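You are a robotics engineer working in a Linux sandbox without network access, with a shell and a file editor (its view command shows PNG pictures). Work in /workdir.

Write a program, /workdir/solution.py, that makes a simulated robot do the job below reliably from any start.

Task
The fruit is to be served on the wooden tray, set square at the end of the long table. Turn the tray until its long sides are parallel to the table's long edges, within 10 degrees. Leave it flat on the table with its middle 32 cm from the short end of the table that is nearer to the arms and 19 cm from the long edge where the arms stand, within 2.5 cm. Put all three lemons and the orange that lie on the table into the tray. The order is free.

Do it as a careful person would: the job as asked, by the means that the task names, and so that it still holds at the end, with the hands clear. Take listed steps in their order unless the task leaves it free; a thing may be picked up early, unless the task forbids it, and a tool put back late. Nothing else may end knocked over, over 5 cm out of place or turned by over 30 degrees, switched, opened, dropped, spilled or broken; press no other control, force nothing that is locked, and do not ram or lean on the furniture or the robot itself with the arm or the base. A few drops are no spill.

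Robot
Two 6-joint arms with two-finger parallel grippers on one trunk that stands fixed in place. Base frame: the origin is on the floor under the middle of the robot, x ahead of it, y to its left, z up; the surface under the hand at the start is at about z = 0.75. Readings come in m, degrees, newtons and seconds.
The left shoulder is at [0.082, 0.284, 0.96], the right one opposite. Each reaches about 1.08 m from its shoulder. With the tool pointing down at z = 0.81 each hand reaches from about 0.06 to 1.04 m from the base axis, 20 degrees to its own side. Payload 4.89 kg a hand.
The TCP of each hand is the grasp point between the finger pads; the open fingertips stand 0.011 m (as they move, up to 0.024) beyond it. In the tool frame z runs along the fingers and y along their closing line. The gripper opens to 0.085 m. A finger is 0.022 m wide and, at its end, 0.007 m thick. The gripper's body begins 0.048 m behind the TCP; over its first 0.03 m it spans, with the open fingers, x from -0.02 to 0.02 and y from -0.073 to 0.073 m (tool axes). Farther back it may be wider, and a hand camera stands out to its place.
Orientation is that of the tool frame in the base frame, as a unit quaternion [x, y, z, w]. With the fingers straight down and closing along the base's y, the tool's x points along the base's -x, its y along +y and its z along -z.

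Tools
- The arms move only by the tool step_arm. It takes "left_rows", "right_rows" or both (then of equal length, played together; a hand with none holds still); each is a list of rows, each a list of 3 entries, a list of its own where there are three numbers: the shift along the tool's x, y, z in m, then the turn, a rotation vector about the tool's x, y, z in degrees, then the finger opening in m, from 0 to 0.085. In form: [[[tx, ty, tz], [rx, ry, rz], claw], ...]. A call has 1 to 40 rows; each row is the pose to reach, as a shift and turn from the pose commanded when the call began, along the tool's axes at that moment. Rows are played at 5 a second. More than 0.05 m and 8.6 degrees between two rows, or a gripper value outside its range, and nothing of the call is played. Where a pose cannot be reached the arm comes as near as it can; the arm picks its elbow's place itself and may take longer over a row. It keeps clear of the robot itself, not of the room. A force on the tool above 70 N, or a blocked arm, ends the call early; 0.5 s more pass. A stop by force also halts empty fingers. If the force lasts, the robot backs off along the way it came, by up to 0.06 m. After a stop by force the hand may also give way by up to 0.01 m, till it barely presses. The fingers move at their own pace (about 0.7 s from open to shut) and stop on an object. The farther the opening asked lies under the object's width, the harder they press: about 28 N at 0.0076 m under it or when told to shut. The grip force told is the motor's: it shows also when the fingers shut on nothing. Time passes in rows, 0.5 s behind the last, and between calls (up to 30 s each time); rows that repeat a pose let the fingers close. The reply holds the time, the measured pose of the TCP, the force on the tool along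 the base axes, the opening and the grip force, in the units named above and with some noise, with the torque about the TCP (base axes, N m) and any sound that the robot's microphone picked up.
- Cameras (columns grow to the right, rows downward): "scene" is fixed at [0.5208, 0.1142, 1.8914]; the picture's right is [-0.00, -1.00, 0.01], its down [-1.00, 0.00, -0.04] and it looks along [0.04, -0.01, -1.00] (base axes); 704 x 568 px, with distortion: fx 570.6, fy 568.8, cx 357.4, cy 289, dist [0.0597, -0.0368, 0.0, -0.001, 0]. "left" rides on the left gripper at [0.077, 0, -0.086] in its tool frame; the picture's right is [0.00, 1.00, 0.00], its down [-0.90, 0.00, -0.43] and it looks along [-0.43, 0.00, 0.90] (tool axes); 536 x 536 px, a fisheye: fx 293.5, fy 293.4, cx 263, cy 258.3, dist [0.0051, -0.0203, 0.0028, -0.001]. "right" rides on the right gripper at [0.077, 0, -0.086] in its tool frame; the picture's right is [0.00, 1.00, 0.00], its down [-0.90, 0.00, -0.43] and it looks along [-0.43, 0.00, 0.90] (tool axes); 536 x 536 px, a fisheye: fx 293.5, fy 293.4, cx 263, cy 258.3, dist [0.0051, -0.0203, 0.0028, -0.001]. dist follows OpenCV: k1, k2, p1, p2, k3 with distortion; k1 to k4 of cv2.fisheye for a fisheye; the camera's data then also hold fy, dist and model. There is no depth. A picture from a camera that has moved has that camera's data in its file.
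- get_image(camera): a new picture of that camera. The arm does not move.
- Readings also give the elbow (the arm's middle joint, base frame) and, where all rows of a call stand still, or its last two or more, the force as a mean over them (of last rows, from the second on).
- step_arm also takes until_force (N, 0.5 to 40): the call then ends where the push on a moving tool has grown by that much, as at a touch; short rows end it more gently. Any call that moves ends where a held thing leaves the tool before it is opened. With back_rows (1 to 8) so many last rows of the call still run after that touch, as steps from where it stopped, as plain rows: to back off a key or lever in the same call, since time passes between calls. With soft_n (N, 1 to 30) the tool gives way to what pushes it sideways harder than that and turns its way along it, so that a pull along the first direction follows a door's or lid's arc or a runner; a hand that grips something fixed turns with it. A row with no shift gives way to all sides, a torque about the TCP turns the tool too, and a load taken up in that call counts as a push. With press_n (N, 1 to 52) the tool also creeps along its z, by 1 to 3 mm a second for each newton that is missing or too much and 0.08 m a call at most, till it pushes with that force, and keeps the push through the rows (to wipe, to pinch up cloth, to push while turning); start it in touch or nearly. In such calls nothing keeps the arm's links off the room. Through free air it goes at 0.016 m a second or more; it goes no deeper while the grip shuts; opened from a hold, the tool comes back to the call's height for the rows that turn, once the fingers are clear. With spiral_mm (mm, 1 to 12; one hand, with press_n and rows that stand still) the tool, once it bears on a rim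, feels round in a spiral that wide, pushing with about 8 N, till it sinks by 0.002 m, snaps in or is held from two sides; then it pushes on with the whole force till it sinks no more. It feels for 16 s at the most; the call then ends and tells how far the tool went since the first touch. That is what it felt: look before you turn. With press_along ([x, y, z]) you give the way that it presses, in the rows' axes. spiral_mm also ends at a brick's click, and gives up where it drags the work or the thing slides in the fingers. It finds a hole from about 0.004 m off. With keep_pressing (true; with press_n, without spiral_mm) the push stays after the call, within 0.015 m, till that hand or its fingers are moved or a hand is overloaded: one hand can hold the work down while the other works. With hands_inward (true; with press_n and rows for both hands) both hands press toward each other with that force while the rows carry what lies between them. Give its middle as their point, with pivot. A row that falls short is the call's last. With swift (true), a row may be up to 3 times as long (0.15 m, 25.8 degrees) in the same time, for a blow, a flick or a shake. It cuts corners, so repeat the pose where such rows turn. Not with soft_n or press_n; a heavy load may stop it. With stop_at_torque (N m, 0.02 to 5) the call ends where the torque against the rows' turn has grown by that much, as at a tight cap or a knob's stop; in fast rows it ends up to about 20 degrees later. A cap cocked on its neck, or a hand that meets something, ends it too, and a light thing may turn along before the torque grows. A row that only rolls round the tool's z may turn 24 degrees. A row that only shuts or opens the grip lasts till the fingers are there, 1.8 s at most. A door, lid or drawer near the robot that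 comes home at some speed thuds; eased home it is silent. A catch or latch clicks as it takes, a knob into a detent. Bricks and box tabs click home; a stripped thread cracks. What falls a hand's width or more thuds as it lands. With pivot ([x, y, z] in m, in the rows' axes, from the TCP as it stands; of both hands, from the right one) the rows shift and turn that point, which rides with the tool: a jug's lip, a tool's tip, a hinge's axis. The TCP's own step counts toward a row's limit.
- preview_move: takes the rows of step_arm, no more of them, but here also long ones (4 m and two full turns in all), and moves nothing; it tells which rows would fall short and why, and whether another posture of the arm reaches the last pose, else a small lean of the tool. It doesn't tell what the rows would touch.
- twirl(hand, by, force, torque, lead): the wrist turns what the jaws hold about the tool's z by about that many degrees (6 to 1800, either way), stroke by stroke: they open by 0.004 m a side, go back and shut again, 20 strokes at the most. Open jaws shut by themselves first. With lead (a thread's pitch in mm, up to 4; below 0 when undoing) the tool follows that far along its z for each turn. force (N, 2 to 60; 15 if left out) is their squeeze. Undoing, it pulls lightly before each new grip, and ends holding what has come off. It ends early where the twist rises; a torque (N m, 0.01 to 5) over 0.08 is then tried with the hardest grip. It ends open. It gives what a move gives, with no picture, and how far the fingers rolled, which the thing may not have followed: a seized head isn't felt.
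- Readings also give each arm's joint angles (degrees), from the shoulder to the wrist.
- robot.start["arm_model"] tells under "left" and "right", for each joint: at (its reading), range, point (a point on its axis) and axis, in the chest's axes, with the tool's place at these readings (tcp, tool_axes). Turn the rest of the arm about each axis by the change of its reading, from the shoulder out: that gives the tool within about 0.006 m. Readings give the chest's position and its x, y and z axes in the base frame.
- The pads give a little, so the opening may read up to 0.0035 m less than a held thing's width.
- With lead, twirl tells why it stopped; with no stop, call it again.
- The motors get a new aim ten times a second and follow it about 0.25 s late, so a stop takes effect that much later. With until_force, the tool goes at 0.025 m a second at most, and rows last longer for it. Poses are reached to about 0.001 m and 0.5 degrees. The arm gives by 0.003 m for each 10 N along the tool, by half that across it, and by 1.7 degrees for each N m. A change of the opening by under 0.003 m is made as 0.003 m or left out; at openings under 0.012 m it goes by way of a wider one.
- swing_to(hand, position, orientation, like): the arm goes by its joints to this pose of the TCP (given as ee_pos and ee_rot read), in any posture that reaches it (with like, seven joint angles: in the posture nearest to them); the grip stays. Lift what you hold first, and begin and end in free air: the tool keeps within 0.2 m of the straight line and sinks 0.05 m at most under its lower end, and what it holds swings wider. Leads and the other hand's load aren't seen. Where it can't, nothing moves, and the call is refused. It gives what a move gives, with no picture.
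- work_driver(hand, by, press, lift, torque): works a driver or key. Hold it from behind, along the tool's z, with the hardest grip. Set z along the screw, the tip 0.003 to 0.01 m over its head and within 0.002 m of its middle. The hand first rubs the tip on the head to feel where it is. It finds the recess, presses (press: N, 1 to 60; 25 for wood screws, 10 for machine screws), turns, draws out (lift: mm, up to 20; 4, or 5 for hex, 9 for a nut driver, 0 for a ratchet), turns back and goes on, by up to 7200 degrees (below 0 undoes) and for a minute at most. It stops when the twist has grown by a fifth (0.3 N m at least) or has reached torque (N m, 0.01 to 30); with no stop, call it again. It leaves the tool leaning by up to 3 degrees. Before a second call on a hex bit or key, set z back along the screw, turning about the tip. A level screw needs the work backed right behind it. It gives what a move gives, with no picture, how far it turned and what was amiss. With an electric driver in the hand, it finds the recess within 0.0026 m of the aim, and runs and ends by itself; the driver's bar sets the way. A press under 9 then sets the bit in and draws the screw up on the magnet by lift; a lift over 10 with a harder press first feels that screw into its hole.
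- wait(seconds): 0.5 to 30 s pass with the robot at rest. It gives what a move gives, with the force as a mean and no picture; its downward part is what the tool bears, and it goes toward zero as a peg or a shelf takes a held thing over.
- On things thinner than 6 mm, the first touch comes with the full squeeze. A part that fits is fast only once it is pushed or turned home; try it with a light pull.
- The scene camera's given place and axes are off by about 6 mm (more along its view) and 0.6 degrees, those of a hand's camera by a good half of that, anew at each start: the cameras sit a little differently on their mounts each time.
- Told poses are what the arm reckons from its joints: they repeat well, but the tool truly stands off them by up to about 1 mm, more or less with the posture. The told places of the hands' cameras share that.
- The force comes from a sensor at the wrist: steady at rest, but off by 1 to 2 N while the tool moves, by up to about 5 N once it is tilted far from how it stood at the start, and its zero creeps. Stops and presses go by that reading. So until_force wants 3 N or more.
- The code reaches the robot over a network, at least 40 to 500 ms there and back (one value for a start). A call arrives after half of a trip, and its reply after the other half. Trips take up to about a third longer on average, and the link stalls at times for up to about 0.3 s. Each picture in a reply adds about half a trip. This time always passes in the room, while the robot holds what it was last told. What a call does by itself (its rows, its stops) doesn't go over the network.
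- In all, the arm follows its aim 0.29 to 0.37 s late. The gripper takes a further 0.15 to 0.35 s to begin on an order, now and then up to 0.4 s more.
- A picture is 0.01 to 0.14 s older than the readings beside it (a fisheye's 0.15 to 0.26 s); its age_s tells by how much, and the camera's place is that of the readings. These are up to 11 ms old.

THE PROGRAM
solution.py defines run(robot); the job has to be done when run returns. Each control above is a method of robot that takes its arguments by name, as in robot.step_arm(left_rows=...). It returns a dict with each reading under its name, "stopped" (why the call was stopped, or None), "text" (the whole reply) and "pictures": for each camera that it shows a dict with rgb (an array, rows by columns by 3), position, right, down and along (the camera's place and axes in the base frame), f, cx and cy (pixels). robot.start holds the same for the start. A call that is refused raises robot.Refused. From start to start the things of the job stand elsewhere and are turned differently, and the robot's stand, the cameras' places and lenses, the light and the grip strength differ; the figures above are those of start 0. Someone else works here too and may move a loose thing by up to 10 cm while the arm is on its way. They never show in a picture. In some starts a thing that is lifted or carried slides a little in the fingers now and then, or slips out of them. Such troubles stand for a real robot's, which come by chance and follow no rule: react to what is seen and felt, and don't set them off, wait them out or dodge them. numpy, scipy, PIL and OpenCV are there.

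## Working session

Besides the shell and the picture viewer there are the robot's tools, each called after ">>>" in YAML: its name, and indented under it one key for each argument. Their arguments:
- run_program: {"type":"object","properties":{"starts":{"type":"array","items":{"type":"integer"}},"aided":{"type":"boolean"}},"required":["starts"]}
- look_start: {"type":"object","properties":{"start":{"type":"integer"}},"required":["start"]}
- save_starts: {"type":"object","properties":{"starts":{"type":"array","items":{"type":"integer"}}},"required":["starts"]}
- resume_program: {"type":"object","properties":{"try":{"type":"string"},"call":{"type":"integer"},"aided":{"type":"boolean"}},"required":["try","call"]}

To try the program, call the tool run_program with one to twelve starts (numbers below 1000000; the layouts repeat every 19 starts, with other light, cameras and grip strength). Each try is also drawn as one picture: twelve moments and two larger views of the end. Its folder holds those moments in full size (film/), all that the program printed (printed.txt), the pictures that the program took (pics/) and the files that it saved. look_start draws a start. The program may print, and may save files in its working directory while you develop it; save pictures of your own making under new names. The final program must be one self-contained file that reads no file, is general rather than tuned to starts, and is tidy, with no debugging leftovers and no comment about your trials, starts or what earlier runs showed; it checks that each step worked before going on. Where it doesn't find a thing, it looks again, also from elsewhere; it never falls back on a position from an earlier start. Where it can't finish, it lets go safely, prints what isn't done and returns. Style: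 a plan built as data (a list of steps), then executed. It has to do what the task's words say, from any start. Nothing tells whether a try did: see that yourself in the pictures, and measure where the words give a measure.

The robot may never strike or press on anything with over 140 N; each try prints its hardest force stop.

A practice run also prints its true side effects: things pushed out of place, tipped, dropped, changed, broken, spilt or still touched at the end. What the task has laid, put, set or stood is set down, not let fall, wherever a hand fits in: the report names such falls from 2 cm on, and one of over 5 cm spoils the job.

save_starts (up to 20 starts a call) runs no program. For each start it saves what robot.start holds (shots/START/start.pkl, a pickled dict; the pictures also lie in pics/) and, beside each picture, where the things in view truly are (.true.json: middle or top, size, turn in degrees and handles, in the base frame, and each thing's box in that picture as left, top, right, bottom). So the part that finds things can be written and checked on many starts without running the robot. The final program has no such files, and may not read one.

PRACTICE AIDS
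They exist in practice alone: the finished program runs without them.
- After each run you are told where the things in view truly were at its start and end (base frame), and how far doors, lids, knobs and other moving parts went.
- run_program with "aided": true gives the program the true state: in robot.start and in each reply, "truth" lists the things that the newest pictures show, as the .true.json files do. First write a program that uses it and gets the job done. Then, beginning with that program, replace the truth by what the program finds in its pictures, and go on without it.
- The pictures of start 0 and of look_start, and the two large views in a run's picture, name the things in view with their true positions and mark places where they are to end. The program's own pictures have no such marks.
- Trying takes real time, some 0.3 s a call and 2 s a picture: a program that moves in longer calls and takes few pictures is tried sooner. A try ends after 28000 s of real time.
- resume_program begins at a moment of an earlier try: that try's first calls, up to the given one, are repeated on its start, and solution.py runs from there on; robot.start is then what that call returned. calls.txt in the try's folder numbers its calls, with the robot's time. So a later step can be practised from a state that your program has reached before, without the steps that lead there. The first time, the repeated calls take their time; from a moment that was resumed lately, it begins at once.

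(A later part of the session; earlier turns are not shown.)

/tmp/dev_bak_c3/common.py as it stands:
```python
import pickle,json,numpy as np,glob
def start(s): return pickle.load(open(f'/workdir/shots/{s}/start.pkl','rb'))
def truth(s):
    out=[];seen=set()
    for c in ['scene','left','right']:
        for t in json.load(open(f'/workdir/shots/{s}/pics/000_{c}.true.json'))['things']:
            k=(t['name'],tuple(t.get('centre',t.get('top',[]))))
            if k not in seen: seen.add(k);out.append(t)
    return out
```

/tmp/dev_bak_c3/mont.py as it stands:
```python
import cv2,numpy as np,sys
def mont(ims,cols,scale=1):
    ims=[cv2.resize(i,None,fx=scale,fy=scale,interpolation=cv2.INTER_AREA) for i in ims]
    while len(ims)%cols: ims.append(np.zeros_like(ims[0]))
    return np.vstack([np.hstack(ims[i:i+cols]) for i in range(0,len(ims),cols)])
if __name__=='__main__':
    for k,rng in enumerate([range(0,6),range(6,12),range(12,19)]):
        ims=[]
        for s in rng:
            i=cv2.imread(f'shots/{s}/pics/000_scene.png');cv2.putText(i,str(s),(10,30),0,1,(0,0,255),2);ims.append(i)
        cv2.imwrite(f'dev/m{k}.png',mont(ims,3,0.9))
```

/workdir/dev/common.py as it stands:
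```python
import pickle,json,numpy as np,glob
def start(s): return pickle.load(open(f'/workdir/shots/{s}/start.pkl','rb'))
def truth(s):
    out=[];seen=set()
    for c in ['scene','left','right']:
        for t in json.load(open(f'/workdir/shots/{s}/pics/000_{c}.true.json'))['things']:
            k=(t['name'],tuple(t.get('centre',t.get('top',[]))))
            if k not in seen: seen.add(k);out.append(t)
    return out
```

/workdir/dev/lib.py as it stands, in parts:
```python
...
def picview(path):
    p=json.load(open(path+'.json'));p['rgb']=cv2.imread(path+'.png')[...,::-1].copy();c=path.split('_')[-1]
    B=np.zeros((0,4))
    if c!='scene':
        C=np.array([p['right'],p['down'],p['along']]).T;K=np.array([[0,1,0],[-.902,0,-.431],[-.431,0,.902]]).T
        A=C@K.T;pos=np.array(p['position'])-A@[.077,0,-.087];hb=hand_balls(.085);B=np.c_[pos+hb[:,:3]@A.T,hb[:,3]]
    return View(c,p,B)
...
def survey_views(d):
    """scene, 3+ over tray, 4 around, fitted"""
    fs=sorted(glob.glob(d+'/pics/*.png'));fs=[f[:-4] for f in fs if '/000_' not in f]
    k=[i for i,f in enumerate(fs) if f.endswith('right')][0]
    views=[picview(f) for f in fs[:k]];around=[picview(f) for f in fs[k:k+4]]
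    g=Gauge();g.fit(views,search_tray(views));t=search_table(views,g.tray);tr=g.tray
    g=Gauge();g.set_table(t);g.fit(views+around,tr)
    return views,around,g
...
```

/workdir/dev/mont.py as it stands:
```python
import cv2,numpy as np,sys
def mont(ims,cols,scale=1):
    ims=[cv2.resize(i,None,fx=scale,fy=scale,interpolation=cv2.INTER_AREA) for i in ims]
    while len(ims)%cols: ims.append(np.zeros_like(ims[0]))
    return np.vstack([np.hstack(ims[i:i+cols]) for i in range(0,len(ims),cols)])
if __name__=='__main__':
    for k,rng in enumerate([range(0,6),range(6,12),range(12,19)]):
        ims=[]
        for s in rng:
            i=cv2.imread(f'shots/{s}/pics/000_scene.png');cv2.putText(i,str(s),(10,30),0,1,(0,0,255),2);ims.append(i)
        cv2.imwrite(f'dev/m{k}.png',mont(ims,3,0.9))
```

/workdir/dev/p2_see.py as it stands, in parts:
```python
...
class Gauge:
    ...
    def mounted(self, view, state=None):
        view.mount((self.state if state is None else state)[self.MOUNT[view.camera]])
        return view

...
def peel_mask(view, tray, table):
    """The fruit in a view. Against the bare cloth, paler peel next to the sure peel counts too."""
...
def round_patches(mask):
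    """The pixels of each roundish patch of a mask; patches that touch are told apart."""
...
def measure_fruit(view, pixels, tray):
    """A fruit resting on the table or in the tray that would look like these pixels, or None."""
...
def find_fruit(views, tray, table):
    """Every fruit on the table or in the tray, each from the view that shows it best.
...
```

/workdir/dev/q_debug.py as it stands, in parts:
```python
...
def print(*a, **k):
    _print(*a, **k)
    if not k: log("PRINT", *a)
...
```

>>> run_program:
  starts: [100,101,102,103,104,105,106,107,108,109,110,111]

```text
start 100: the program ran to its end; ended at 301 s after 121 calls; force stops 0; side effects: none; picture: runs/018_start100/film.png
truly, at the start (base frame, m): wooden tray middle [0.787, 0.31, 0.783], turned -107.0 degrees; table end top [0.74, 0.15, 0.75], turned -90.0 degrees; lemon middle [0.866, -0.266, 0.775], turned -50.0 degrees; tray top [0.787, 0.31, 0.761], turned -107.0 degrees; lemon middle [0.767, -0.148, 0.776], turned 110.0 degrees; lemon middle [0.673, -0.116, 0.778], turned 41.0 degrees; orange middle [0.947, -0.139, 0.784], turned -123.0 degrees; tied ruscus bunch middle [0.992, -0.246, 1.038], turned -90.0 degrees; sketched canvas middle [0.831, -0.517, 0.891], turned -94.0 degrees
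truly, at the end (base frame, m): wooden tray middle [0.772, 0.227, 0.781], turned -94.0 degrees; table end top [0.74, 0.15, 0.75], turned -90.0 degrees; lemon middle [0.798, 0.091, 0.784], turned -24.0 degrees; tray top [0.772, 0.227, 0.759], turned -94.0 degrees; lemon middle [0.705, 0.16, 0.785], turned 115.0 degrees; lemon middle [0.717, 0.311, 0.787], turned 46.0 degrees; orange middle [0.828, 0.181, 0.793], turned -112.0 degrees
truly, parts that move: easel back leg turns from 0 (shut) to 26 (open) degrees: 14.5 at the start, 14.5 to 26 on the way, 14.5 at the end; wing nut turns from -180 (shut) to 0 (open) degrees: -0 at the start, -0 to -0 on the way, -0 at the end; easel back leg turns from 0 (shut) to 26 (open) degrees: 26 at the start, 26 to 26 on the way, 26 at the end; easel back leg turns from 0 (shut) to 26 (open) degrees: 14.5 at the start, 14.5 to 14.5 on the way, 14.5 at the end
The tray is set and the fruit is served.

start 101: the program ran to its end; ended at 301 s after 125 calls; force stops 0; side effects: none; picture: runs/018_start101/film.png
truly, at the start (base frame, m): wooden tray middle [0.737, 0.36, 0.783], turned -107.0 degrees; table end top [0.69, 0.2, 0.75], turned -90.0 degrees; lemon middle [0.816, -0.216, 0.775], turned -50.0 degrees; tray top [0.737, 0.36, 0.761], turned -107.0 degrees; lemon middle [0.667, -0.067, 0.776], turned 98.0 degrees; lemon middle [0.62, -0.234, 0.778], turned -90.0 degrees; orange middle [0.897, -0.089, 0.784], turned -123.0 degrees; sketched canvas middle [0.781, -0.467, 0.891], turned -94.0 degrees; table easel middle [0.774, -0.462, 0.855], turned -94.0 degrees; tied ruscus bunch middle [0.942, -0.196, 1.038], turned -90.0 degrees; glass vase middle [0.911, -0.213, 0.842], turned -90.0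 degrees; half burnt candle middle [0.925, 0.093, 0.803], turned -70.0 degrees; easel back leg middle [0.816, -0.465, 0.85], turned to 26.0 degrees (shut 0.0, open 26.0); candle glass middle [0.926, 0.091, 0.818], turned -90.0 degrees
truly, at the end (base frame, m): wooden tray middle [0.72, 0.276, 0.781], turned -93.0 degrees; table end top [0.69, 0.2, 0.75], turned -90.0 degrees; lemon middle [0.78, 0.284, 0.784], turned -33.0 degrees; tray top [0.72, 0.276, 0.759], turned -93.0 degrees; lemon middle [0.664, 0.356, 0.785], turned 120.0 degrees; lemon middle [0.654, 0.202, 0.787], turned -105.0 degrees; orange middle [0.77, 0.142, 0.793], turned -143.0 degrees; sketched canvas middle [0.781, -0.467, 0.891], turned -94.0 degrees; paper slip middle [0.642, -0.622, 0.755], its own corners [[0.636, -0.602, 0.756], [0.636, -0.641, 0.755], [0.649, -0.641, 0.755], [0.649, -0.602, 0.756]], 100% lying open; ball pen middle [0.655, -0.63, 0.76], turned -82.0 degrees; flat paint brush middle [0.666, -0.632, 0.76], turned 97.0 degrees; table easel middle [0.774, -0.462, 0.855], turned -94.0 degrees; glass palette middle [0.671, -0.616, 0.753], turned -88.0 degrees; linen placemat middle [0.725, -0.502, 0.751], its own corners [[0.611, -0.343, 0.751], [0.613, -0.663, 0.751], [0.839, -0.661, 0.751], [0.837, -0.341, 0.751]], 100% lying open
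truly, parts that move: easel back leg turns from 0 (shut) to 26 (open) degrees: 26 at the start, 14.5 to 26 on the way, 14.5 at the end; wing nut turns from -180 (shut) to 0 (open) degrees: -0 at the start, -0 to -0 on the way, -0 at the end; easel back leg turns from 0 (shut) to 26 (open) degrees: 14.5 at the start, 14.5 to 14.5 on the way, 14.5 at the end; easel back leg turns from 0 (shut) to 26 (open) degrees: 26 at the start, 26 to 26 on the way, 26 at the end
The tray is set and the fruit is served.

start 102: the program ran to its end; ended at 296 s after 124 calls; force stops 0; side effects: none; picture: runs/018_start102/film.png
truly, at the start (base frame, m): wooden tray middle [0.687, 0.36, 0.783], turned -107.0 degrees; table end top [0.64, 0.2, 0.75], turned -90.0 degrees; lemon middle [0.766, -0.216, 0.775], turned -50.0 degrees; tray top [0.687, 0.36, 0.761], turned -107.0 degrees; lemon middle [0.582, -0.037, 0.776], turned 104.0 degrees; lemon middle [0.57, -0.234, 0.778], turned -90.0 degrees; orange middle [0.847, -0.089, 0.784], turned -123.0 degrees; tied ruscus bunch middle [0.892, -0.196, 1.038], turned -90.0 degrees; glass vase middle [0.861, -0.213, 0.842], turned -90.0 degrees; sketched canvas middle [0.731, -0.467, 0.891], turned -94.0 degrees; table easel middle [0.724, -0.462, 0.855], turned -94.0 degrees; easel back leg middle [0.766, -0.465, 0.85], turned to 26.0 degrees (shut 0.0, open 26.0); half burnt candle middle [0.875, 0.093, 0.803], turned -70.0 degrees; candle glass middle [0.876, 0.091, 0.818], turned -90.0 degrees; linen placemat middle [0.675, -0.502, 0.751], its own corners [[0.561, -0.343, 0.751], [0.563, -0.663, 0.751], [0.789, -0.661, 0.751], [0.787, -0.341, 0.751]], 100% lying open
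truly, at the end (base frame, m): wooden tray middle [0.67, 0.274, 0.781], turned -94.0 degrees; table end top [0.64, 0.2, 0.75], turned -90.0 degrees; lemon middle [0.722, 0.132, 0.784], turned -54.0 degrees; tray top [0.67, 0.274, 0.759], turned -94.0 degrees; lemon middle [0.616, 0.356, 0.785], turned 119.0 degrees; lemon middle [0.667, 0.225, 0.787], turned -110.0 degrees; orange middle [0.73, 0.347, 0.793], turned -112.0 degrees; sketched canvas middle [0.731, -0.467, 0.891], turned -94.0 degrees; paper slip middle [0.592, -0.622, 0.755], its own corners [[0.586, -0.602, 0.756], [0.586, -0.641, 0.755], [0.599, -0.641, 0.755], [0.599, -0.602, 0.756]], 100% lying open; table easel middle [0.724, -0.462, 0.855], turned -94.0 degrees; flat paint brush middle [0.616, -0.632, 0.76], turned 97.0 degrees; ball pen middle [0.605, -0.63, 0.76], turned -82.0 degrees; glass palette middle [0.621, -0.616, 0.753], turned -88.0 degrees; easel back leg middle [0.766, -0.465, 0.85], turned to 26.0 degrees (shut 0.0, open 26.0); linen placemat middle [0.675, -0.502, 0.751], its own corners [[0.561, -0.343, 0.751], [0.563, -0.663, 0.751], [0.789, -0.661, 0.751], [0.787, -0.341, 0.751]], 100% lying open; workshop card middle [0.669, -0.603, 0.751], its own corners [[0.578, -0.541, 0.751], [0.575, -0.661, 0.751], [0.76, -0.664, 0.751], [0.763, -0.544, 0.751]], 100% lying open
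truly, parts that move: easel back leg turns from 0 (shut) to 26 (open) degrees: 26 at the start, 14.5 to 26 on the way, 26 at the end; wing nut turns from -180 (shut) to 0 (open) degrees: -0 at the start, -0 to -0 on the way, -0 at the end
The tray is set and the fruit is served.

start 103: the program ran to its end; ended at 310 s after 126 calls; force stops 0; side effects: none; picture: runs/018_start103/film.png
truly, at the start (base frame, m): wooden tray middle [0.687, 0.31, 0.783], turned -107.0 degrees; table end top [0.64, 0.15, 0.75], turned -90.0 degrees; lemon middle [0.766, -0.266, 0.775], turned -50.0 degrees; tray top [0.687, 0.31, 0.761], turned -107.0 degrees; lemon middle [0.618, -0.137, 0.776], turned -163.0 degrees; lemon middle [0.57, -0.284, 0.778], turned -90.0 degrees; orange middle [0.847, -0.139, 0.784], turned -123.0 degrees; tied ruscus bunch middle [0.892, -0.246, 1.038], turned -90.0 degrees; sketched canvas middle [0.731, -0.517, 0.891], turned -94.0 degrees; glass vase middle [0.861, -0.263, 0.842], turned -90.0 degrees; table easel middle [0.724, -0.512, 0.855], turned -94.0 degrees; easel back leg middle [0.766, -0.515, 0.85], turned to 26.0 degrees (shut 0.0, open 26.0); half burnt candle middle [0.875, 0.043, 0.803], turned -70.0 degrees; candle glass middle [0.876, 0.041, 0.818], turned -90.0 degrees; linen placemat middle [0.675, -0.552, 0.751], its own corners [[0.561, -0.393, 0.751], [0.563, -0.713, 0.751], [0.789, -0.711, 0.751], [0.787, -0.391, 0.751]], 100% lying open
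truly, at the end (base frame, m): wooden tray middle [0.671, 0.224, 0.781], turned -94.0 degrees; table end top [0.64, 0.15, 0.75], turned -90.0 degrees; lemon middle [0.726, 0.083, 0.784], turned -47.0 degrees; tray top [0.671, 0.224, 0.759], turned -94.0 degrees; lemon middle [0.612, 0.301, 0.785], turned -160.0 degrees; lemon middle [0.67, 0.175, 0.787], turned -65.0 degrees; orange middle [0.73, 0.297, 0.793], turned -112.0 degrees; sketched canvas middle [0.731, -0.517, 0.891], turned -94.0 degrees; table easel middle [0.724, -0.512, 0.855], turned -94.0 degrees; paper slip middle [0.592, -0.672, 0.755], its own corners [[0.586, -0.652, 0.756], [0.586, -0.691, 0.755], [0.599, -0.691, 0.755], [0.599, -0.652, 0.756]], 100% lying open; flat paint brush middle [0.616, -0.682, 0.76], turned 97.0 degrees; easel back leg middle [0.766, -0.515, 0.85], turned to 26.0 degrees (shut 0.0, open 26.0); ball pen middle [0.605, -0.68, 0.76], turned -82.0 degrees; glass palette middle [0.621, -0.666, 0.753], turned -88.0 degrees; linen placemat middle [0.675, -0.552, 0.751], its own corners [[0.561, -0.393, 0.751], [0.563, -0.713, 0.751], [0.789, -0.711, 0.751], [0.787, -0.391, 0.751]], 100% lying open; workshop card middle [0.669, -0.653, 0.751], its own corners [[0.578, -0.591, 0.751], [0.575, -0.711, 0.751], [0.76, -0.714, 0.751], [0.763, -0.594, 0.751]], 100% lying open
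truly, parts that move: easel back leg turns from 0 (shut) to 26 (open) degrees: 26 at the start, 14.5 to 26 on the way, 26 at the end; wing nut turns from -180 (shut) to 0 (open) degrees: -0 at the start, -0 to -0 on the way, -0 at the end; easel back leg turns from 0 (shut) to 26 (open) degrees: 26 at the start, 26 to 26 on the way, 26 at the end; easel back leg turns from 0 (shut) to 26 (open) degrees: 14.5 at the start, 14.5 to 14.5 on the way, 14.5 at the end
The tray is set and the fruit is served.

start 104: the program ran to its end; ended at 305 s after 132 calls; force stops 0; side effects: none; picture: runs/018_start104/film.png
truly, at the start (base frame, m): wooden tray middle [0.737, 0.31, 0.783], turned -107.0 degrees; table end top [0.69, 0.15, 0.75], turned -90.0 degrees; lemon middle [0.816, -0.266, 0.775], turned -50.0 degrees; tray top [0.737, 0.31, 0.761], turned -107.0 degrees; lemon middle [0.585, -0.107, 0.776], turned -40.0 degrees; lemon middle [0.62, -0.284, 0.778], turned -90.0 degrees; orange middle [0.897, -0.139, 0.784], turned -123.0 degrees; sketched canvas middle [0.781, -0.517, 0.891], turned -94.0 degrees; table easel middle [0.774, -0.512, 0.855], turned -94.0 degrees; easel back leg middle [0.816, -0.515, 0.85], turned to 26.0 degrees (shut 0.0, open 26.0); tied ruscus bunch middle [0.942, -0.246, 1.038], turned -90.0 degrees; glass vase middle [0.911, -0.263, 0.842], turned -90.0 degrees; linen placemat middle [0.725, -0.552, 0.751], its own corners [[0.611, -0.393, 0.751], [0.613, -0.713, 0.751], [0.839, -0.711, 0.751], [0.837, -0.391, 0.751]], 100% lying open
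truly, at the end (base frame, m): wooden tray middle [0.72, 0.224, 0.781], turned -94.0 degrees; table end top [0.69, 0.15, 0.75], turned -90.0 degrees; lemon middle [0.785, 0.292, 0.784], turned -79.0 degrees; tray top [0.72, 0.224, 0.759], turned -94.0 degrees; lemon middle [0.665, 0.301, 0.785], turned -49.0 degrees; lemon middle [0.715, 0.175, 0.787], turned -110.0 degrees; orange middle [0.768, 0.087, 0.793], turned -103.0 degrees; sketched canvas middle [0.781, -0.517, 0.891], turned -94.0 degrees; table easel middle [0.774, -0.512, 0.855], turned -94.0 degrees; paper slip middle [0.642, -0.672, 0.755], its own corners [[0.636, -0.652, 0.756], [0.636, -0.691, 0.755], [0.649, -0.691, 0.755], [0.649, -0.652, 0.756]], 100% lying open; flat paint brush middle [0.666, -0.682, 0.76], turned 97.0 degrees; ball pen middle [0.655, -0.68, 0.76], turned -82.0 degrees; glass palette middle [0.671, -0.666, 0.753], turned -88.0 degrees
truly, parts that move: easel back leg turns from 0 (shut) to 26 (open) degrees: 26 at the start, 14.5 to 26 on the way, 14.5 at the end; wing nut turns from -180 (shut) to 0 (open) degrees: -0 at the start, -0 to -0 on the way, -0 at the end
Not done: 1 of 3 lemons not in the tray.

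start 105: the program ran to its end; ended at 305 s after 125 calls; force stops 0; side effects: none; picture: runs/018_start105/film.png
truly, at the start (base frame, m): wooden tray middle [0.737, 0.26, 0.783], turned -107.0 degrees; table end top [0.69, 0.1, 0.75], turned -90.0 degrees; lemon middle [0.816, -0.316, 0.775], turned -50.0 degrees; tray top [0.737, 0.26, 0.761], turned -107.0 degrees; lemon middle [0.689, -0.165, 0.776], turned 134.0 degrees; lemon middle [0.573, -0.172, 0.778], turned -90.0 degrees; orange middle [0.897, -0.189, 0.784], turned -123.0 degrees; tied ruscus bunch middle [0.942, -0.296, 1.038], turned -90.0 degrees; sketched canvas middle [0.781, -0.567, 0.891], turned -94.0 degrees; glass vase middle [0.911, -0.313, 0.842], turned -90.0 degrees; table easel middle [0.774, -0.562, 0.855], turned -94.0 degrees; easel back leg middle [0.816, -0.565, 0.85], turned to 26.0 degrees (shut 0.0, open 26.0); half burnt candle middle [0.925, -0.007, 0.803], turned -70.0 degrees; candle glass middle [0.926, -0.009, 0.818], turned -90.0 degrees
truly, at the end (base frame, m): wooden tray middle [0.721, 0.175, 0.781], turned -94.0 degrees; table end top [0.69, 0.1, 0.75], turned -90.0 degrees; lemon middle [0.775, 0.037, 0.784], turned -45.0 degrees; tray top [0.721, 0.175, 0.759], turned -94.0 degrees; lemon middle [0.717, 0.136, 0.785], turned 139.0 degrees; lemon middle [0.668, 0.255, 0.787], turned -64.0 degrees; orange middle [0.784, 0.247, 0.793], turned -142.0 degrees; sketched canvas middle [0.781, -0.567, 0.891], turned -94.0 degrees; table easel middle [0.774, -0.562, 0.855], turned -94.0 degrees
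truly, parts that move: easel back leg turns from 0 (shut) to 26 (open) degrees: 26 at the start, 14.5 to 26 on the way, 14.5 at the end; wing nut turns from -180 (shut) to 0 (open) degrees: -0 at the start, -0 to -0 on the way, -0 at the end; easel back leg turns from 0 (shut) to 26 (open) degrees: 14.5 at the start, 14.5 to 14.5 on the way, 14.5 at the end; easel back leg turns from 0 (shut) to 26 (open) degrees: 26 at the start, 26 to 26 on the way, 26 at the end
The tray is set and the fruit is served.

start 106: the program ran to its end; ended at 277 s after 122 calls; force stops 0; side effects: none; picture: runs/018_start106/film.png
truly, at the start (base frame, m): wooden tray middle [0.787, 0.26, 0.783], turned -107.0 degrees; table end top [0.74, 0.1, 0.75], turned -90.0 degrees; lemon middle [0.866, -0.316, 0.775], turned -50.0 degrees; tray top [0.787, 0.26, 0.761], turned -107.0 degrees; lemon middle [0.756, -0.126, 0.776], turned -69.0 degrees; lemon middle [0.67, -0.334, 0.778], turned -90.0 degrees; orange middle [0.947, -0.189, 0.784], turned -123.0 degrees; sketched canvas middle [0.831, -0.567, 0.891], turned -94.0 degrees; table easel middle [0.824, -0.562, 0.855], turned -94.0 degrees; tied ruscus bunch middle [0.992, -0.296, 1.038], turned -90.0 degrees; easel back leg middle [0.866, -0.565, 0.85], turned to 26.0 degrees (shut 0.0, open 26.0); glass vase middle [0.961, -0.313, 0.842], turned -90.0 degrees
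truly, at the end (base frame, m): wooden tray middle [0.77, 0.175, 0.781], turned -93.0 degrees; table end top [0.74, 0.1, 0.75], turned -90.0 degrees; lemon middle [0.837, 0.243, 0.784], turned -9.0 degrees; tray top [0.77, 0.175, 0.759], turned -93.0 degrees; lemon middle [0.715, 0.251, 0.785], turned -59.0 degrees; lemon middle [0.771, 0.126, 0.787], turned -65.0 degrees; orange middle [0.819, 0.038, 0.793], turned -112.0 degrees
truly, parts that move: easel back leg turns from 0 (shut) to 26 (open) degrees: 26 at the start, 14.5 to 26 on the way, 14.5 at the end; wing nut turns from -180 (shut) to 0 (open) degrees: -0 at the start, -0 to -0 on the way, -0 at the end
The tray is set and the fruit is served.

start 107: the program ran to its end; ended at 296 s after 126 calls; force stops 0; side effects: none; picture: runs/018_start107/film.png
truly, at the start (base frame, m): wooden tray middle [0.737, 0.31, 0.783], turned -107.0 degrees; table end top [0.69, 0.15, 0.75], turned -90.0 degrees; lemon middle [0.816, -0.266, 0.775], turned -50.0 degrees; tray top [0.737, 0.31, 0.761], turned -107.0 degrees; lemon middle [0.707, -0.133, 0.776], turned 107.0 degrees; lemon middle [0.614, -0.12, 0.778], turned 111.0 degrees; orange middle [0.897, -0.139, 0.784], turned -123.0 degrees; tied ruscus bunch middle [0.942, -0.246, 1.038], turned -90.0 degrees; sketched canvas middle [0.781, -0.517, 0.891], turned -94.0 degrees; table easel middle [0.774, -0.512, 0.855], turned -94.0 degrees; easel back leg middle [0.816, -0.515, 0.85], turned to 26.0 degrees (shut 0.0, open 26.0); glass vase middle [0.911, -0.263, 0.842], turned -90.0 degrees; linen placemat middle [0.725, -0.552, 0.751], its own corners [[0.611, -0.393, 0.751], [0.613, -0.713, 0.751], [0.839, -0.711, 0.751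], [0.837, -0.391, 0.751]], 100% lying open
truly, at the end (base frame, m): wooden tray middle [0.721, 0.225, 0.781], turned -93.0 degrees; table end top [0.69, 0.15, 0.75], turned -90.0 degrees; lemon middle [0.773, 0.085, 0.784], turned -49.0 degrees; tray top [0.721, 0.225, 0.759], turned -93.0 degrees; lemon middle [0.717, 0.185, 0.785], turned 117.0 degrees; lemon middle [0.663, 0.304, 0.787], turned 116.0 degrees; orange middle [0.785, 0.326, 0.793], turned -107.0 degrees; sketched canvas middle [0.781, -0.517, 0.891], turned -94.0 degrees; table easel middle [0.774, -0.512, 0.855], turned -94.0 degrees; paper slip middle [0.642, -0.672, 0.755], its own corners [[0.636, -0.652, 0.756], [0.636, -0.691, 0.755], [0.649, -0.691, 0.755], [0.649, -0.652, 0.756]], 100% lying open; flat paint brush middle [0.666, -0.682, 0.76], turned 97.0 degrees; ball pen middle [0.655, -0.68, 0.76], turned -82.0 degrees; glass palette middle [0.671, -0.666, 0.753], turned -88.0 degrees
truly, parts that move: easel back leg turns from 0 (shut) to 26 (open) degrees: 26 at the start, 14.5 to 26 on the way, 14.5 at the end; wing nut turns from -180 (shut) to 0 (open) degrees: -0 at the start, -0 to -0 on the way, -0 at the end; easel back leg turns from 0 (shut) to 26 (open) degrees: 14.5 at the start, 14.5 to 14.5 on the way, 14.5 at the end; easel back leg turns from 0 (shut) to 26 (open) degrees: 26 at the start, 26 to 26 on the way, 26 at the end
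The tray is set and the fruit is served.

start 108: the program ran to its end; ended at 282 s after 122 calls; force stops 0; side effects: none; picture: runs/018_start108/film.png
truly, at the start (base frame, m): wooden tray middle [0.787, 0.31, 0.783], turned -107.0 degrees; table end top [0.74, 0.15, 0.75], turned -90.0 degrees; lemon middle [0.866, -0.266, 0.775], turned -50.0 degrees; tray top [0.787, 0.31, 0.761], turned -107.0 degrees; lemon middle [0.767, -0.148, 0.776], turned 110.0 degrees; lemon middle [0.677, -0.11, 0.778], turned 105.0 degrees; orange middle [0.947, -0.139, 0.784], turned -123.0 degrees; sketched canvas middle [0.831, -0.517, 0.891], turned -94.0 degrees; table easel middle [0.824, -0.512, 0.855], turned -94.0 degrees; tied ruscus bunch middle [0.992, -0.246, 1.038], turned -90.0 degrees
truly, at the end (base frame, m): wooden tray middle [0.771, 0.224, 0.781], turned -94.0 degrees; table end top [0.74, 0.15, 0.75], turned -90.0 degrees; lemon middle [0.797, 0.082, 0.784], turned -35.0 degrees; tray top [0.771, 0.224, 0.759], turned -94.0 degrees; lemon middle [0.706, 0.15, 0.785], turned 120.0 degrees; lemon middle [0.716, 0.303, 0.787], turned 115.0 degrees; orange middle [0.827, 0.173, 0.793], turned -113.0 degrees
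truly, parts that move: easel back leg turns from 0 (shut) to 26 (open) degrees: 14.5 at the start, 14.5 to 26 on the way, 14.5 at the end; wing nut turns from -180 (shut) to 0 (open) degrees: -0 at the start, -0 to -0 on the way, -0 at the end; easel back leg turns from 0 (shut) to 26 (open) degrees: 14.5 at the start, 14.5 to 14.5 on the way, 14.5 at the end; easel back leg turns from 0 (shut) to 26 (open) degrees: 26 at the start, 26 to 26 on the way, 26 at the end
The tray is set and the fruit is served.

start 109: the program ran to its end; ended at 302 s after 128 calls; force stops 0; side effects: none; picture: runs/018_start109/film.png
truly, at the start (base frame, m): wooden tray middle [0.737, 0.31, 0.783], turned -107.0 degrees; table end top [0.69, 0.15, 0.75], turned -90.0 degrees; lemon middle [0.816, -0.266, 0.775], turned -50.0 degrees; tray top [0.737, 0.31, 0.761], turned -107.0 degrees; lemon middle [0.672, -0.094, 0.776], turned 126.0 degrees; lemon middle [0.62, -0.284, 0.778], turned -90.0 degrees; orange middle [0.897, -0.139, 0.784], turned -123.0 degrees; sketched canvas middle [0.781, -0.517, 0.891], turned -94.0 degrees; tied ruscus bunch middle [0.942, -0.246, 1.038], turned -90.0 degrees; table easel middle [0.774, -0.512, 0.855], turned -94.0 degrees; easel back leg middle [0.816, -0.515, 0.85], turned to 26.0 degrees (shut 0.0, open 26.0); glass vase middle [0.911, -0.263, 0.842], turned -90.0 degrees; linen placemat middle [0.725, -0.552, 0.751], its own corners [[0.611, -0.393, 0.751], [0.613, -0.713, 0.751], [0.839, -0.711, 0.751], [0.837, -0.391, 0.751]], 100% lying open; half burnt candle middle [0.935, -0.572, 0.892], turned -70.0 degrees; glass candle holder middle [0.935, -0.572, 0.81], turned -90.0 degrees; workshop card middle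 [0.719, -0.653, 0.751], its own corners [[0.628, -0.591, 0.751], [0.625, -0.711, 0.751], [0.81, -0.714, 0.751], [0.813, -0.594, 0.751]], 100% lying open
truly, at the end (base frame, m): wooden tray middle [0.72, 0.225, 0.781], turned -94.0 degrees; table end top [0.69, 0.15, 0.75], turned -90.0 degrees; lemon middle [0.784, 0.294, 0.784], turned -69.0 degrees; tray top [0.72, 0.225, 0.759], turned -94.0 degrees; lemon middle [0.665, 0.308, 0.785], turned 116.0 degrees; lemon middle [0.717, 0.177, 0.787], turned -110.0 degrees; orange middle [0.769, 0.088, 0.793], turned -118.0 degrees; sketched canvas middle [0.781, -0.517, 0.891], turned -94.0 degrees; table easel middle [0.774, -0.512, 0.855], turned -94.0 degrees; paper slip middle [0.642, -0.672, 0.755], its own corners [[0.636, -0.652, 0.756], [0.636, -0.691, 0.755], [0.649, -0.691, 0.755], [0.649, -0.652, 0.756]], 100% lying open; flat paint brush middle [0.666, -0.682, 0.76], turned 97.0 degrees; ball pen middle [0.655, -0.68, 0.76], turned -82.0 degrees; glass palette middle [0.671, -0.666, 0.753], turned -88.0 degrees; linen placemat middle [0.725, -0.552, 0.751], its own corners [[0.611, -0.393, 0.751], [0.613, -0.713, 0.751], [0.839, -0.711, 0.751], [0.837, -0.391, 0.751]], 100% lying open
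truly, parts that move: easel back leg turns from 0 (shut) to 26 (open) degrees: 26 at the start, 14.5 to 26 on the way, 14.5 at the end; wing nut turns from -180 (shut) to 0 (open) degrees: -0 at the start, -0 to -0 on the way, -0 at the end; easel back leg turns from 0 (shut) to 26 (open) degrees: 26 at the start, 26 to 26 on the way, 26 at the end; easel back leg turns from 0 (shut) to 26 (open) degrees: 14.5 at the start, 14.5 to 14.5 on the way, 14.5 at the end
The tray is set and the fruit is served.

start 110: the program ran to its end; ended at 325 s after 130 calls; force stops 0; side effects: none; picture: runs/018_start110/film.png
truly, at the start (base frame, m): wooden tray middle [0.737, 0.31, 0.783], turned -107.0 degrees; table end top [0.69, 0.15, 0.75], turned -90.0 degrees; lemon middle [0.816, -0.266, 0.775], turned -50.0 degrees; tray top [0.737, 0.31, 0.761], turned -107.0 degrees; lemon middle [0.636, -0.123, 0.776], turned 103.0 degrees; lemon middle [0.62, -0.284, 0.778], turned -90.0 degrees; orange middle [0.897, -0.139, 0.784], turned -123.0 degrees; tied ruscus bunch middle [0.942, -0.246, 1.038], turned -90.0 degrees; sketched canvas middle [0.781, -0.517, 0.891], turned -94.0 degrees; glass vase middle [0.911, -0.263, 0.842], turned -90.0 degrees; table easel middle [0.774, -0.512, 0.855], turned -94.0 degrees; easel back leg middle [0.816, -0.515, 0.85], turned to 26.0 degrees (shut 0.0, open 26.0); half burnt candle middle [0.925, 0.043, 0.803], turned -70.0 degrees; candle glass middle [0.926, 0.041, 0.818], turned -90.0 degrees
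truly, at the end (base frame, m): wooden tray middle [0.72, 0.225, 0.781], turned -94.0 degrees; table end top [0.69, 0.15, 0.75], turned -90.0 degrees; lemon middle [0.786, 0.295, 0.784], turned -74.0 degrees; tray top [0.72, 0.225, 0.759], turned -94.0 degrees; lemon middle [0.664, 0.307, 0.785], turned 119.0 degrees; lemon middle [0.717, 0.179, 0.787], turned -105.0 degrees; orange middle [0.77, 0.088, 0.793], turned -118.0 degrees; sketched canvas middle [0.781, -0.517, 0.891], turned -94.0 degrees; table easel middle [0.774, -0.512, 0.855], turned -94.0 degrees; flat paint brush middle [0.666, -0.682, 0.76], turned 97.0 degrees; ball pen middle [0.655, -0.68, 0.76], turned -82.0 degrees; glass palette middle [0.671, -0.666, 0.753], turned -88.0 degrees
truly, parts that move: easel back leg turns from 0 (shut) to 26 (open) degrees: 26 at the start, 14.5 to 26 on the way, 14.5 at the end; wing nut turns from -180 (shut) to 0 (open) degrees: -0 at the start, -0 to -0 on the way, -0 at the end; easel back leg turns from 0 (shut) to 26 (open) degrees: 26 at the start, 26 to 26 on the way, 26 at the end; easel back leg turns from 0 (shut) to 26 (open) degrees: 14.5 at the start, 14.5 to 14.5 on the way, 14.5 at the end
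The tray is set and the fruit is served.

start 111: the program ran to its end; ended at 305 s after 125 calls; force stops 0; side effects: none; picture: runs/018_start111/film.png
truly, at the start (base frame, m): wooden tray middle [0.787, 0.36, 0.783], turned -107.0 degrees; table end top [0.74, 0.2, 0.75], turned -90.0 degrees; lemon middle [0.866, -0.216, 0.775], turned -50.0 degrees; tray top [0.787, 0.36, 0.761], turned -107.0 degrees; lemon middle [0.727, -0.064, 0.776], turned -115.0 degrees; lemon middle [0.67, -0.234, 0.778], turned -90.0 degrees; orange middle [0.947, -0.089, 0.784], turned -123.0 degrees; sketched canvas middle [0.831, -0.467, 0.891], turned -94.0 degrees; table easel middle [0.824, -0.462, 0.855], turned -94.0 degrees; easel back leg middle [0.866, -0.465, 0.85], turned to 26.0 degrees (shut 0.0, open 26.0); tied ruscus bunch middle [0.992, -0.196, 1.038], turned -90.0 degrees; glass vase middle [0.961, -0.213, 0.842], turned -90.0 degrees; linen placemat middle [0.775, -0.502, 0.751], its own corners [[0.661, -0.343, 0.751], [0.663, -0.663, 0.751], [0.889, -0.661, 0.751], [0.887, -0.341, 0.751]], 100% lying open; half burnt candle middle [0.985, -0.522, 0.892], turned -70.0 degrees; workshop card middle [0.769, -0.603, 0.751], its own corners [[0.678, -0.541, 0.751], [0.675, -0.661, 0.751], [0.86, -0.664, 0.751], [0.863, -0.544, 0.751]], 100% lying open; flat paint brush middle [0.716, -0.632, 0.76], turned 97.0 degrees
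truly, at the end (base frame, m): wooden tray middle [0.77, 0.274, 0.781], turned -94.0 degrees; table end top [0.74, 0.2, 0.75], turned -90.0 degrees; lemon middle [0.767, 0.164, 0.784], turned -65.0 degrees; tray top [0.77, 0.274, 0.759], turned -94.0 degrees; lemon middle [0.714, 0.349, 0.785], turned -115.0 degrees; lemon middle [0.83, 0.28, 0.787], turned -110.0 degrees; orange middle [0.836, 0.404, 0.793], turned -93.0 degrees; paper slip middle [0.692, -0.622, 0.755], its own corners [[0.686, -0.602, 0.756], [0.686, -0.641, 0.755], [0.699, -0.641, 0.755], [0.699, -0.602, 0.756]], 100% lying open
truly, parts that move: easel back leg turns from 0 (shut) to 26 (open) degrees: 26 at the start, 14.5 to 26 on the way, 14.5 at the end; wing nut turns from -180 (shut) to 0 (open) degrees: -0 at the start, -0 to -0 on the way, -0 at the end; easel back leg turns from 0 (shut) to 26 (open) degrees: 14.5 at the start, 14.5 to 14.5 on the way, 14.5 at the end; easel back leg turns from 0 (shut) to 26 (open) degrees: 26 at the start, 26 to 26 on the way, 26 at the end
The tray is set and the fruit is served.
```

```bash
cd /workdir/dev; ls ../runs/018_start104/pics | grep png | tail -9 | tr '\n' ' '; cat > t28.py <<'E'
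from lib import *
d='/workdir/runs/018_start104'
views,around,g=survey_views(d)
tray=np.array([.72,.224,np.radians(-4)])
ims=[];V=[]
for f in sorted(glob.glob(d+'/pics/*.png'))[-7:]:
    v=g.mounted(picview(f[:-4]));V.append(v);im=v.picture['rgb'][...,::-1].copy()
    m=peel_mask(v,tray,g.table);e=m&~ndimage.binary_erosion(m);im[e]=(255,0,0)
    for px in round_patches(m):
        fr=measure_fruit(v,px,tray)
        if fr is None or fr.in_tray: print(f[-14:],len(px),px.mean(0).round(),fr and (fr.kind,fr.centre.round(3).tolist(),round(fr.radius,4),fr.whole,round(fr.distance,2)))
    ims.append(cv2.resize(im,(536,536)))
cv2.imwrite('a.png',np.hstack(ims[:3]))
print(*find_fruit(V,tray,g.table),sep='\n')
E
python t28.py
```

```text
127_left.png 128_scene.png 144_left.png 146_left.png 148_scene.png 150_right.png 152_right.png 154_right.png 158_left.png s/144_left.png 166 [318.  13.] None
s/144_left.png 177 [304.   8.] None
s/144_left.png 132 [396.  44.] None
s/144_left.png 64 [405.  46.] None
s/144_left.png 99 [413.  49.] None
s/144_left.png 1141 [285. 136.] ('lemon', [0.674, 0.295, 0.782], 0.0218, False, np.float64(0.34))
s/144_left.png 490 [261. 124.] None
s/144_left.png 934 [368. 161.] ('lemon', [0.78, 0.287, 0.777], 0.021, False, np.float64(0.39))
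s/144_left.png 337 [389. 163.] None
s/144_left.png 288 [291. 254.] None
s/144_left.png 210 [284. 241.] None
s/144_left.png 194 [305. 254.] None
s/144_left.png 206 [318. 246.] None
s/144_left.png 168 [286. 227.] None
s/144_left.png 166 [302. 315.] None
s/144_left.png 113 [311. 288.] None
s/144_left.png 69 [303. 330.] None
s/144_left.png 86 [311. 336.] None
s/146_left.png 187 [434. 155.] None
s/146_left.png 197 [435. 143.] None
s/146_left.png 291 [432. 170.] None
s/146_left.png 174 [437. 128.] None
s/146_left.png 1565 [323. 148.] ('lemon', [0.664, 0.298, 0.786], 0.026, False, np.float64(0.37))
s/146_left.png 632 [215. 201.] ('lemon', [0.734, 0.164, 0.775], 0.021, False, np.float64(0.4))
s/146_left.png 489 [209. 180.] None
s/146_left.png 269 [228. 172.] None
s/146_left.png 329 [414. 241.] None
s/146_left.png 227 [411. 257.] None
s/146_left.png 274 [407. 273.] None
s/146_left.png 441 [124. 229.] None
s/146_left.png 267 [128. 244.] None
s/146_left.png 226 [146. 213.] None
s/146_left.png 1197 [312. 238.] ('lemon', [0.782, 0.29, 0.786], 0.0262, False, np.float64(0.42))
s/146_left.png 113 [178. 285.] None
s/146_left.png 123 [196. 286.] None
s/146_left.png 120 [208. 287.] None
s/146_left.png 77 [187. 285.] None
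s/146_left.png 97 [226. 288.] None
s/146_left.png 88 [169. 284.] None
s/146_left.png 84 [120. 281.] None
s/146_left.png 73 [128. 280.] None
s/146_left.png 97 [146. 282.] None
s/146_left.png 68 [154. 283.] None
s/146_left.png 69 [161. 283.] None
s/146_left.png 77 [217. 287.] None
s/146_left.png 70 [234. 288.] None
s/146_left.png 71 [241. 288.] None
s/146_left.png 69 [248. 289.] None
s/146_left.png 64 [255. 289.] None
s/146_left.png 76 [136. 281.] None
s/146_left.png 86 [264. 289.] None
/148_scene.png 692 [292. 287.] ('orange', [0.768, 0.085, 0.798], 0.0377, True, np.float64(1.21))
/148_scene.png 641 [312. 325.] ('lemon', [0.717, 0.179, 0.793], 0.032, False, np.float64(1.12))
/148_scene.png 574 [280. 374.] ('lemon', [0.784, 0.296, 0.789], 0.0288, True, np.float64(1.09))
/148_scene.png 615 [333. 377.] ('lemon', [0.664, 0.303, 0.789], 0.0286, True, np.float64(1.06))
/150_right.png 235 [529. 190.] None
/150_right.png 163 [529. 175.] None
/150_right.png 1454 [473. 209.] ('orange', [0.716, 0.177, 0.79], 0.0304, True, np.float64(0.59))
/150_right.png 2014 [404. 242.] ('orange', [0.767, 0.083, 0.794], 0.0335, False, np.float64(0.5))
/150_right.png 748 [508. 252.] ('lemon', [0.784, 0.296, 0.786], 0.0259, True, np.float64(0.94))
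/150_right.png 210 [340. 287.] None
/150_right.png 171 [353. 287.] None
/150_right.png 145 [364. 287.] None
/150_right.png 130 [374. 287.] None
/150_right.png 141 [384. 288.] None
/150_right.png 132 [395. 288.] None
/150_right.png 131 [404. 288.] None
/150_right.png 198 [417. 289.] None
/150_right.png 206 [434. 289.] None
/152_right.png 174 [20. 68.] None
/152_right.png 111 [34. 63.] None
/152_right.png 474 [499. 253.] ('orange', [0.714, 0.178, 0.787], 0.029, False, np.float64(1.61))
/152_right.png 332 [498. 277.] ('lemon', [0.777, 0.287, 0.788], 0.0276, True, np.float64(2.24))
/152_right.png 138 [531. 252.] None
/152_right.png 819 [459. 261.] ('orange', [0.768, 0.089, 0.792], 0.0323, False, np.float64(1.35))
/154_right.png 208 [500.  56.] None
/154_right.png 176 [509.  64.] None
/154_right.png 174 [519.  72.] None
/154_right.png 149 [495.  44.] None
/154_right.png 2770 [448. 107.] ('orange', [0.765, 0.083, 0.793], 0.0334, False, np.float64(0.44))
/154_right.png 414 [398. 168.] None
/154_right.png 303 [473. 151.] None
/154_right.png 282 [445. 157.] None
/154_right.png 274 [431. 160.] None
/154_right.png 335 [416. 163.] None
/154_right.png 279 [459. 154.] None
/154_right.png 338 [503. 146.] None
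/154_right.png 255 [488. 148.] None
/154_right.png 417 [524. 142.] None
s/158_left.png 4403 [220.  30.] ('lemon', [0.718, 0.176, 0.79], 0.0298, False, np.float64(0.26))
s/158_left.png 223 [397.  52.] None
s/158_left.png 272 [388.  63.] None
s/158_left.png 262 [406.  40.] None
s/158_left.png 294 [377.  77.] None
s/158_left.png 212 [367.  90.] None
s/158_left.png 171 [359.  99.] None
s/158_left.png 166 [352. 108.] None
s/158_left.png 167 [345. 116.] None
s/158_left.png 182 [338. 125.] None
s/158_left.png 168 [330. 135.] None
s/158_left.png 317 [417.  25.] None
s/158_left.png 133 [324. 143.] None
s/158_left.png 185 [316. 153.] None
s/158_left.png 355 [63. 19.] None
s/158_left.png 195 [61. 36.] None
s/158_left.png 172 [59. 47.] None
s/158_left.png 176 [60. 58.] None
s/158_left.png 185 [59. 70.] None
s/158_left.png 164 [59. 81.] None
s/158_left.png 165 [59. 92.] None
s/158_left.png 160 [ 59. 103.] None
s/158_left.png 125 [ 59. 113.] None
s/158_left.png 233 [ 60. 127.] None
s/158_left.png 4289 [245. 130.] ('orange', [0.768, 0.087, 0.797], 0.0369, True, np.float64(0.36))
s/158_left.png 67 [476. 164.] None
s/158_left.png 159 [232. 195.] None
Fruit(kind='orange', centre=array([0.767989  , 0.08683257, 0.7968985 ]), radius=0.03689850372365715, heading=np.float64(0.0), in_tray=True, whole=True, distance=np.float64(0.3582975363461531))
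Fruit(kind='orange', centre=array([0.71564289, 0.17695909, 0.79037266]), radius=0.030372663253496756, heading=np.float64(0.0), in_tray=True, whole=True, distance=np.float64(0.5945261484561402))
Fruit(kind='lemon', centre=array([0.78378252, 0.29642431, 0.78594994]), radius=0.02594993758749134, heading=np.float64(1.5707963267948966), in_tray=True, whole=True, distance=np.float64(0.9438030963376511))
Fruit(kind='lemon', centre=array([0.66414871, 0.30326641, 0.78858028]), radius=0.02858028290044583, heading=np.float64(2.2689280275926285), in_tray=True, whole=True, distance=np.float64(1.0553154676916727))
```

View /workdir/dev/a.png

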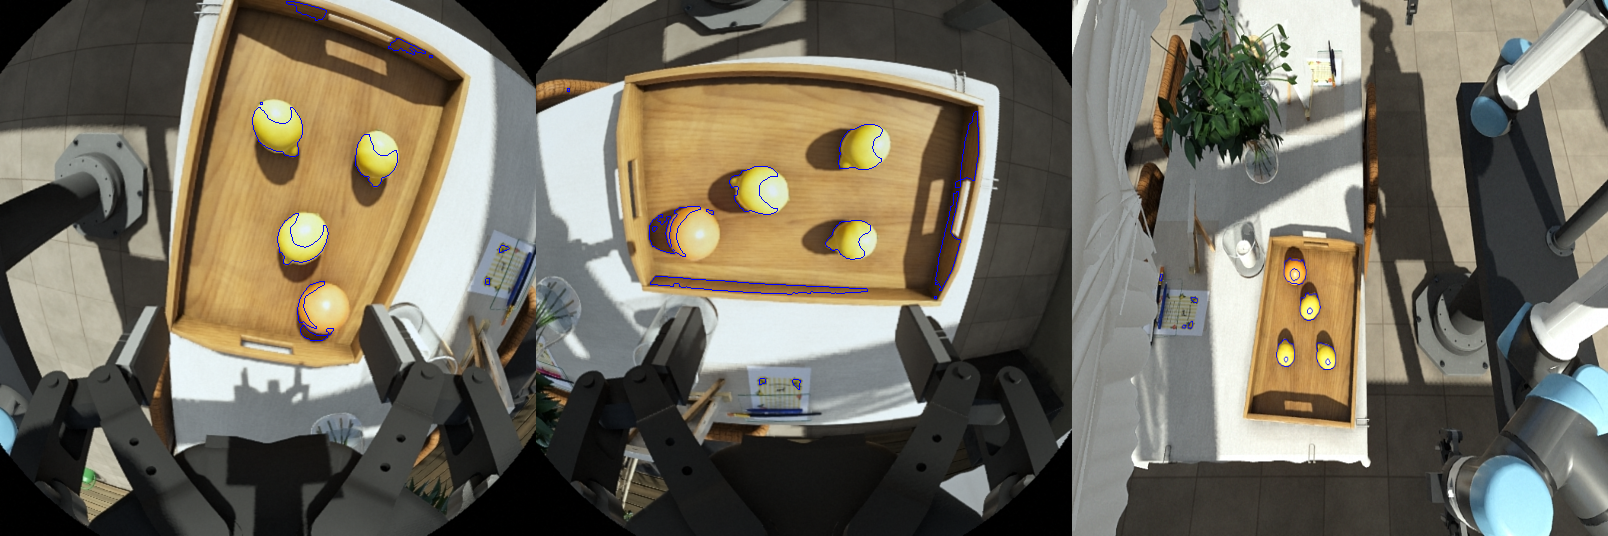

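>>> save_starts:
  starts: [2000,2001,2002,2003,2004,2005,2006,2007,2008,2009,2010,2011,2012,2013,2014,2015,2016,2017,2018,2019]

```text
shots/2000: start.pkl, pics/000_scene.true.json, pics/000_right.true.json, pics/000_left.true.json
shots/2001: start.pkl, pics/000_scene.true.json, pics/000_right.true.json, pics/000_left.true.json
shots/2002: start.pkl, pics/000_scene.true.json, pics/000_right.true.json, pics/000_left.true.json
shots/2003: start.pkl, pics/000_scene.true.json, pics/000_right.true.json, pics/000_left.true.json
shots/2004: start.pkl, pics/000_scene.true.json, pics/000_right.true.json, pics/000_left.true.json
shots/2005: start.pkl, pics/000_scene.true.json, pics/000_right.true.json, pics/000_left.true.json
shots/2006: start.pkl, pics/000_scene.true.json, pics/000_right.true.json, pics/000_left.true.json
shots/2007: start.pkl, pics/000_scene.true.json, pics/000_right.true.json, pics/000_left.true.json
shots/2008: start.pkl, pics/000_scene.true.json, pics/000_right.true.json, pics/000_left.true.json
shots/2009: start.pkl, pics/000_scene.true.json, pics/000_right.true.json, pics/000_left.true.json
shots/2010: start.pkl, pics/000_scene.true.json, pics/000_right.true.json, pics/000_left.true.json
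shots/2011: start.pkl, pics/000_scene.true.json, pics/000_right.true.json, pics/000_left.true.json
shots/2012: start.pkl, pics/000_scene.true.json, pics/000_right.true.json, pics/000_left.true.json
shots/2013: start.pkl, pics/000_scene.true.json, pics/000_right.true.json, pics/000_left.true.json
shots/2014: start.pkl, pics/000_scene.true.json, pics/000_right.true.json, pics/000_left.true.json
shots/2015: start.pkl, pics/000_scene.true.json, pics/000_right.true.json, pics/000_left.true.json
shots/2016: start.pkl, pics/000_scene.true.json, pics/000_right.true.json, pics/000_left.true.json
shots/2017: start.pkl, pics/000_scene.true.json, pics/000_right.true.json, pics/000_left.true.json
shots/2018: start.pkl, pics/000_scene.true.json, pics/000_right.true.json, pics/000_left.true.json
shots/2019: start.pkl, pics/000_scene.true.json, pics/000_right.true.json, pics/000_left.true.json
```

>>> save_starts:
  starts: [2020,2021,2022,2023,2024,2025,2026,2027,2028,2029,2030,2031,2032,2033,2034,2035,2036,2037,2038,2039]

```text
shots/2020: start.pkl, pics/000_scene.true.json, pics/000_right.true.json, pics/000_left.true.json
shots/2021: start.pkl, pics/000_scene.true.json, pics/000_right.true.json, pics/000_left.true.json
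shots/2022: start.pkl, pics/000_scene.true.json, pics/000_right.true.json, pics/000_left.true.json
shots/2023: start.pkl, pics/000_scene.true.json, pics/000_right.true.json, pics/000_left.true.json
shots/2024: start.pkl, pics/000_scene.true.json, pics/000_right.true.json, pics/000_left.true.json
shots/2025: start.pkl, pics/000_scene.true.json, pics/000_right.true.json, pics/000_left.true.json
shots/2026: start.pkl, pics/000_scene.true.json, pics/000_right.true.json, pics/000_left.true.json
shots/2027: start.pkl, pics/000_scene.true.json, pics/000_right.true.json, pics/000_left.true.json
shots/2028: start.pkl, pics/000_scene.true.json, pics/000_right.true.json, pics/000_left.true.json
shots/2029: start.pkl, pics/000_scene.true.json, pics/000_right.true.json, pics/000_left.true.json
shots/2030: start.pkl, pics/000_scene.true.json, pics/000_right.true.json, pics/000_left.true.json
shots/2031: start.pkl, pics/000_scene.true.json, pics/000_right.true.json, pics/000_left.true.json
shots/2032: start.pkl, pics/000_scene.true.json, pics/000_right.true.json, pics/000_left.true.json
shots/2033: start.pkl, pics/000_scene.true.json, pics/000_right.true.json, pics/000_left.true.json
shots/2034: start.pkl, pics/000_scene.true.json, pics/000_right.true.json, pics/000_left.true.json
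shots/2035: start.pkl, pics/000_scene.true.json, pics/000_right.true.json, pics/000_left.true.json
shots/2036: start.pkl, pics/000_scene.true.json, pics/000_right.true.json, pics/000_left.true.json
shots/2037: start.pkl, pics/000_scene.true.json, pics/000_right.true.json, pics/000_left.true.json
shots/2038: start.pkl, pics/000_scene.true.json, pics/000_right.true.json, pics/000_left.true.json
shots/2039: start.pkl, pics/000_scene.true.json, pics/000_right.true.json, pics/000_left.true.json
```

>>> save_starts:
  starts: [2040,2041,2042,2043,2044,2045,2046,2047,2048,2049,2050,2051,2052,2053,2054,2055,2056,2057,2058,2059]

```text
shots/2040: start.pkl, pics/000_scene.true.json, pics/000_right.true.json, pics/000_left.true.json
shots/2041: start.pkl, pics/000_scene.true.json, pics/000_right.true.json, pics/000_left.true.json
shots/2042: start.pkl, pics/000_scene.true.json, pics/000_right.true.json, pics/000_left.true.json
shots/2043: start.pkl, pics/000_scene.true.json, pics/000_right.true.json, pics/000_left.true.json
shots/2044: start.pkl, pics/000_scene.true.json, pics/000_right.true.json, pics/000_left.true.json
shots/2045: start.pkl, pics/000_scene.true.json, pics/000_right.true.json, pics/000_left.true.json
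shots/2046: start.pkl, pics/000_scene.true.json, pics/000_right.true.json, pics/000_left.true.json
shots/2047: start.pkl, pics/000_scene.true.json, pics/000_right.true.json, pics/000_left.true.json
shots/2048: start.pkl, pics/000_scene.true.json, pics/000_right.true.json, pics/000_left.true.json
shots/2049: start.pkl, pics/000_scene.true.json, pics/000_right.true.json, pics/000_left.true.json
shots/2050: start.pkl, pics/000_scene.true.json, pics/000_right.true.json, pics/000_left.true.json
shots/2051: start.pkl, pics/000_scene.true.json, pics/000_right.true.json, pics/000_left.true.json
shots/2052: start.pkl, pics/000_scene.true.json, pics/000_right.true.json, pics/000_left.true.json
shots/2053: start.pkl, pics/000_scene.true.json, pics/000_right.true.json, pics/000_left.true.json
shots/2054: start.pkl, pics/000_scene.true.json, pics/000_right.true.json, pics/000_left.true.json
shots/2055: start.pkl, pics/000_scene.true.json, pics/000_right.true.json, pics/000_left.true.json
shots/2056: start.pkl, pics/000_scene.true.json, pics/000_right.true.json, pics/000_left.true.json
shots/2057: start.pkl, pics/000_scene.true.json, pics/000_right.true.json, pics/000_left.true.json
shots/2058: start.pkl, pics/000_scene.true.json, pics/000_right.true.json, pics/000_left.true.json
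shots/2059: start.pkl, pics/000_scene.true.json, pics/000_right.true.json, pics/000_left.true.json
```

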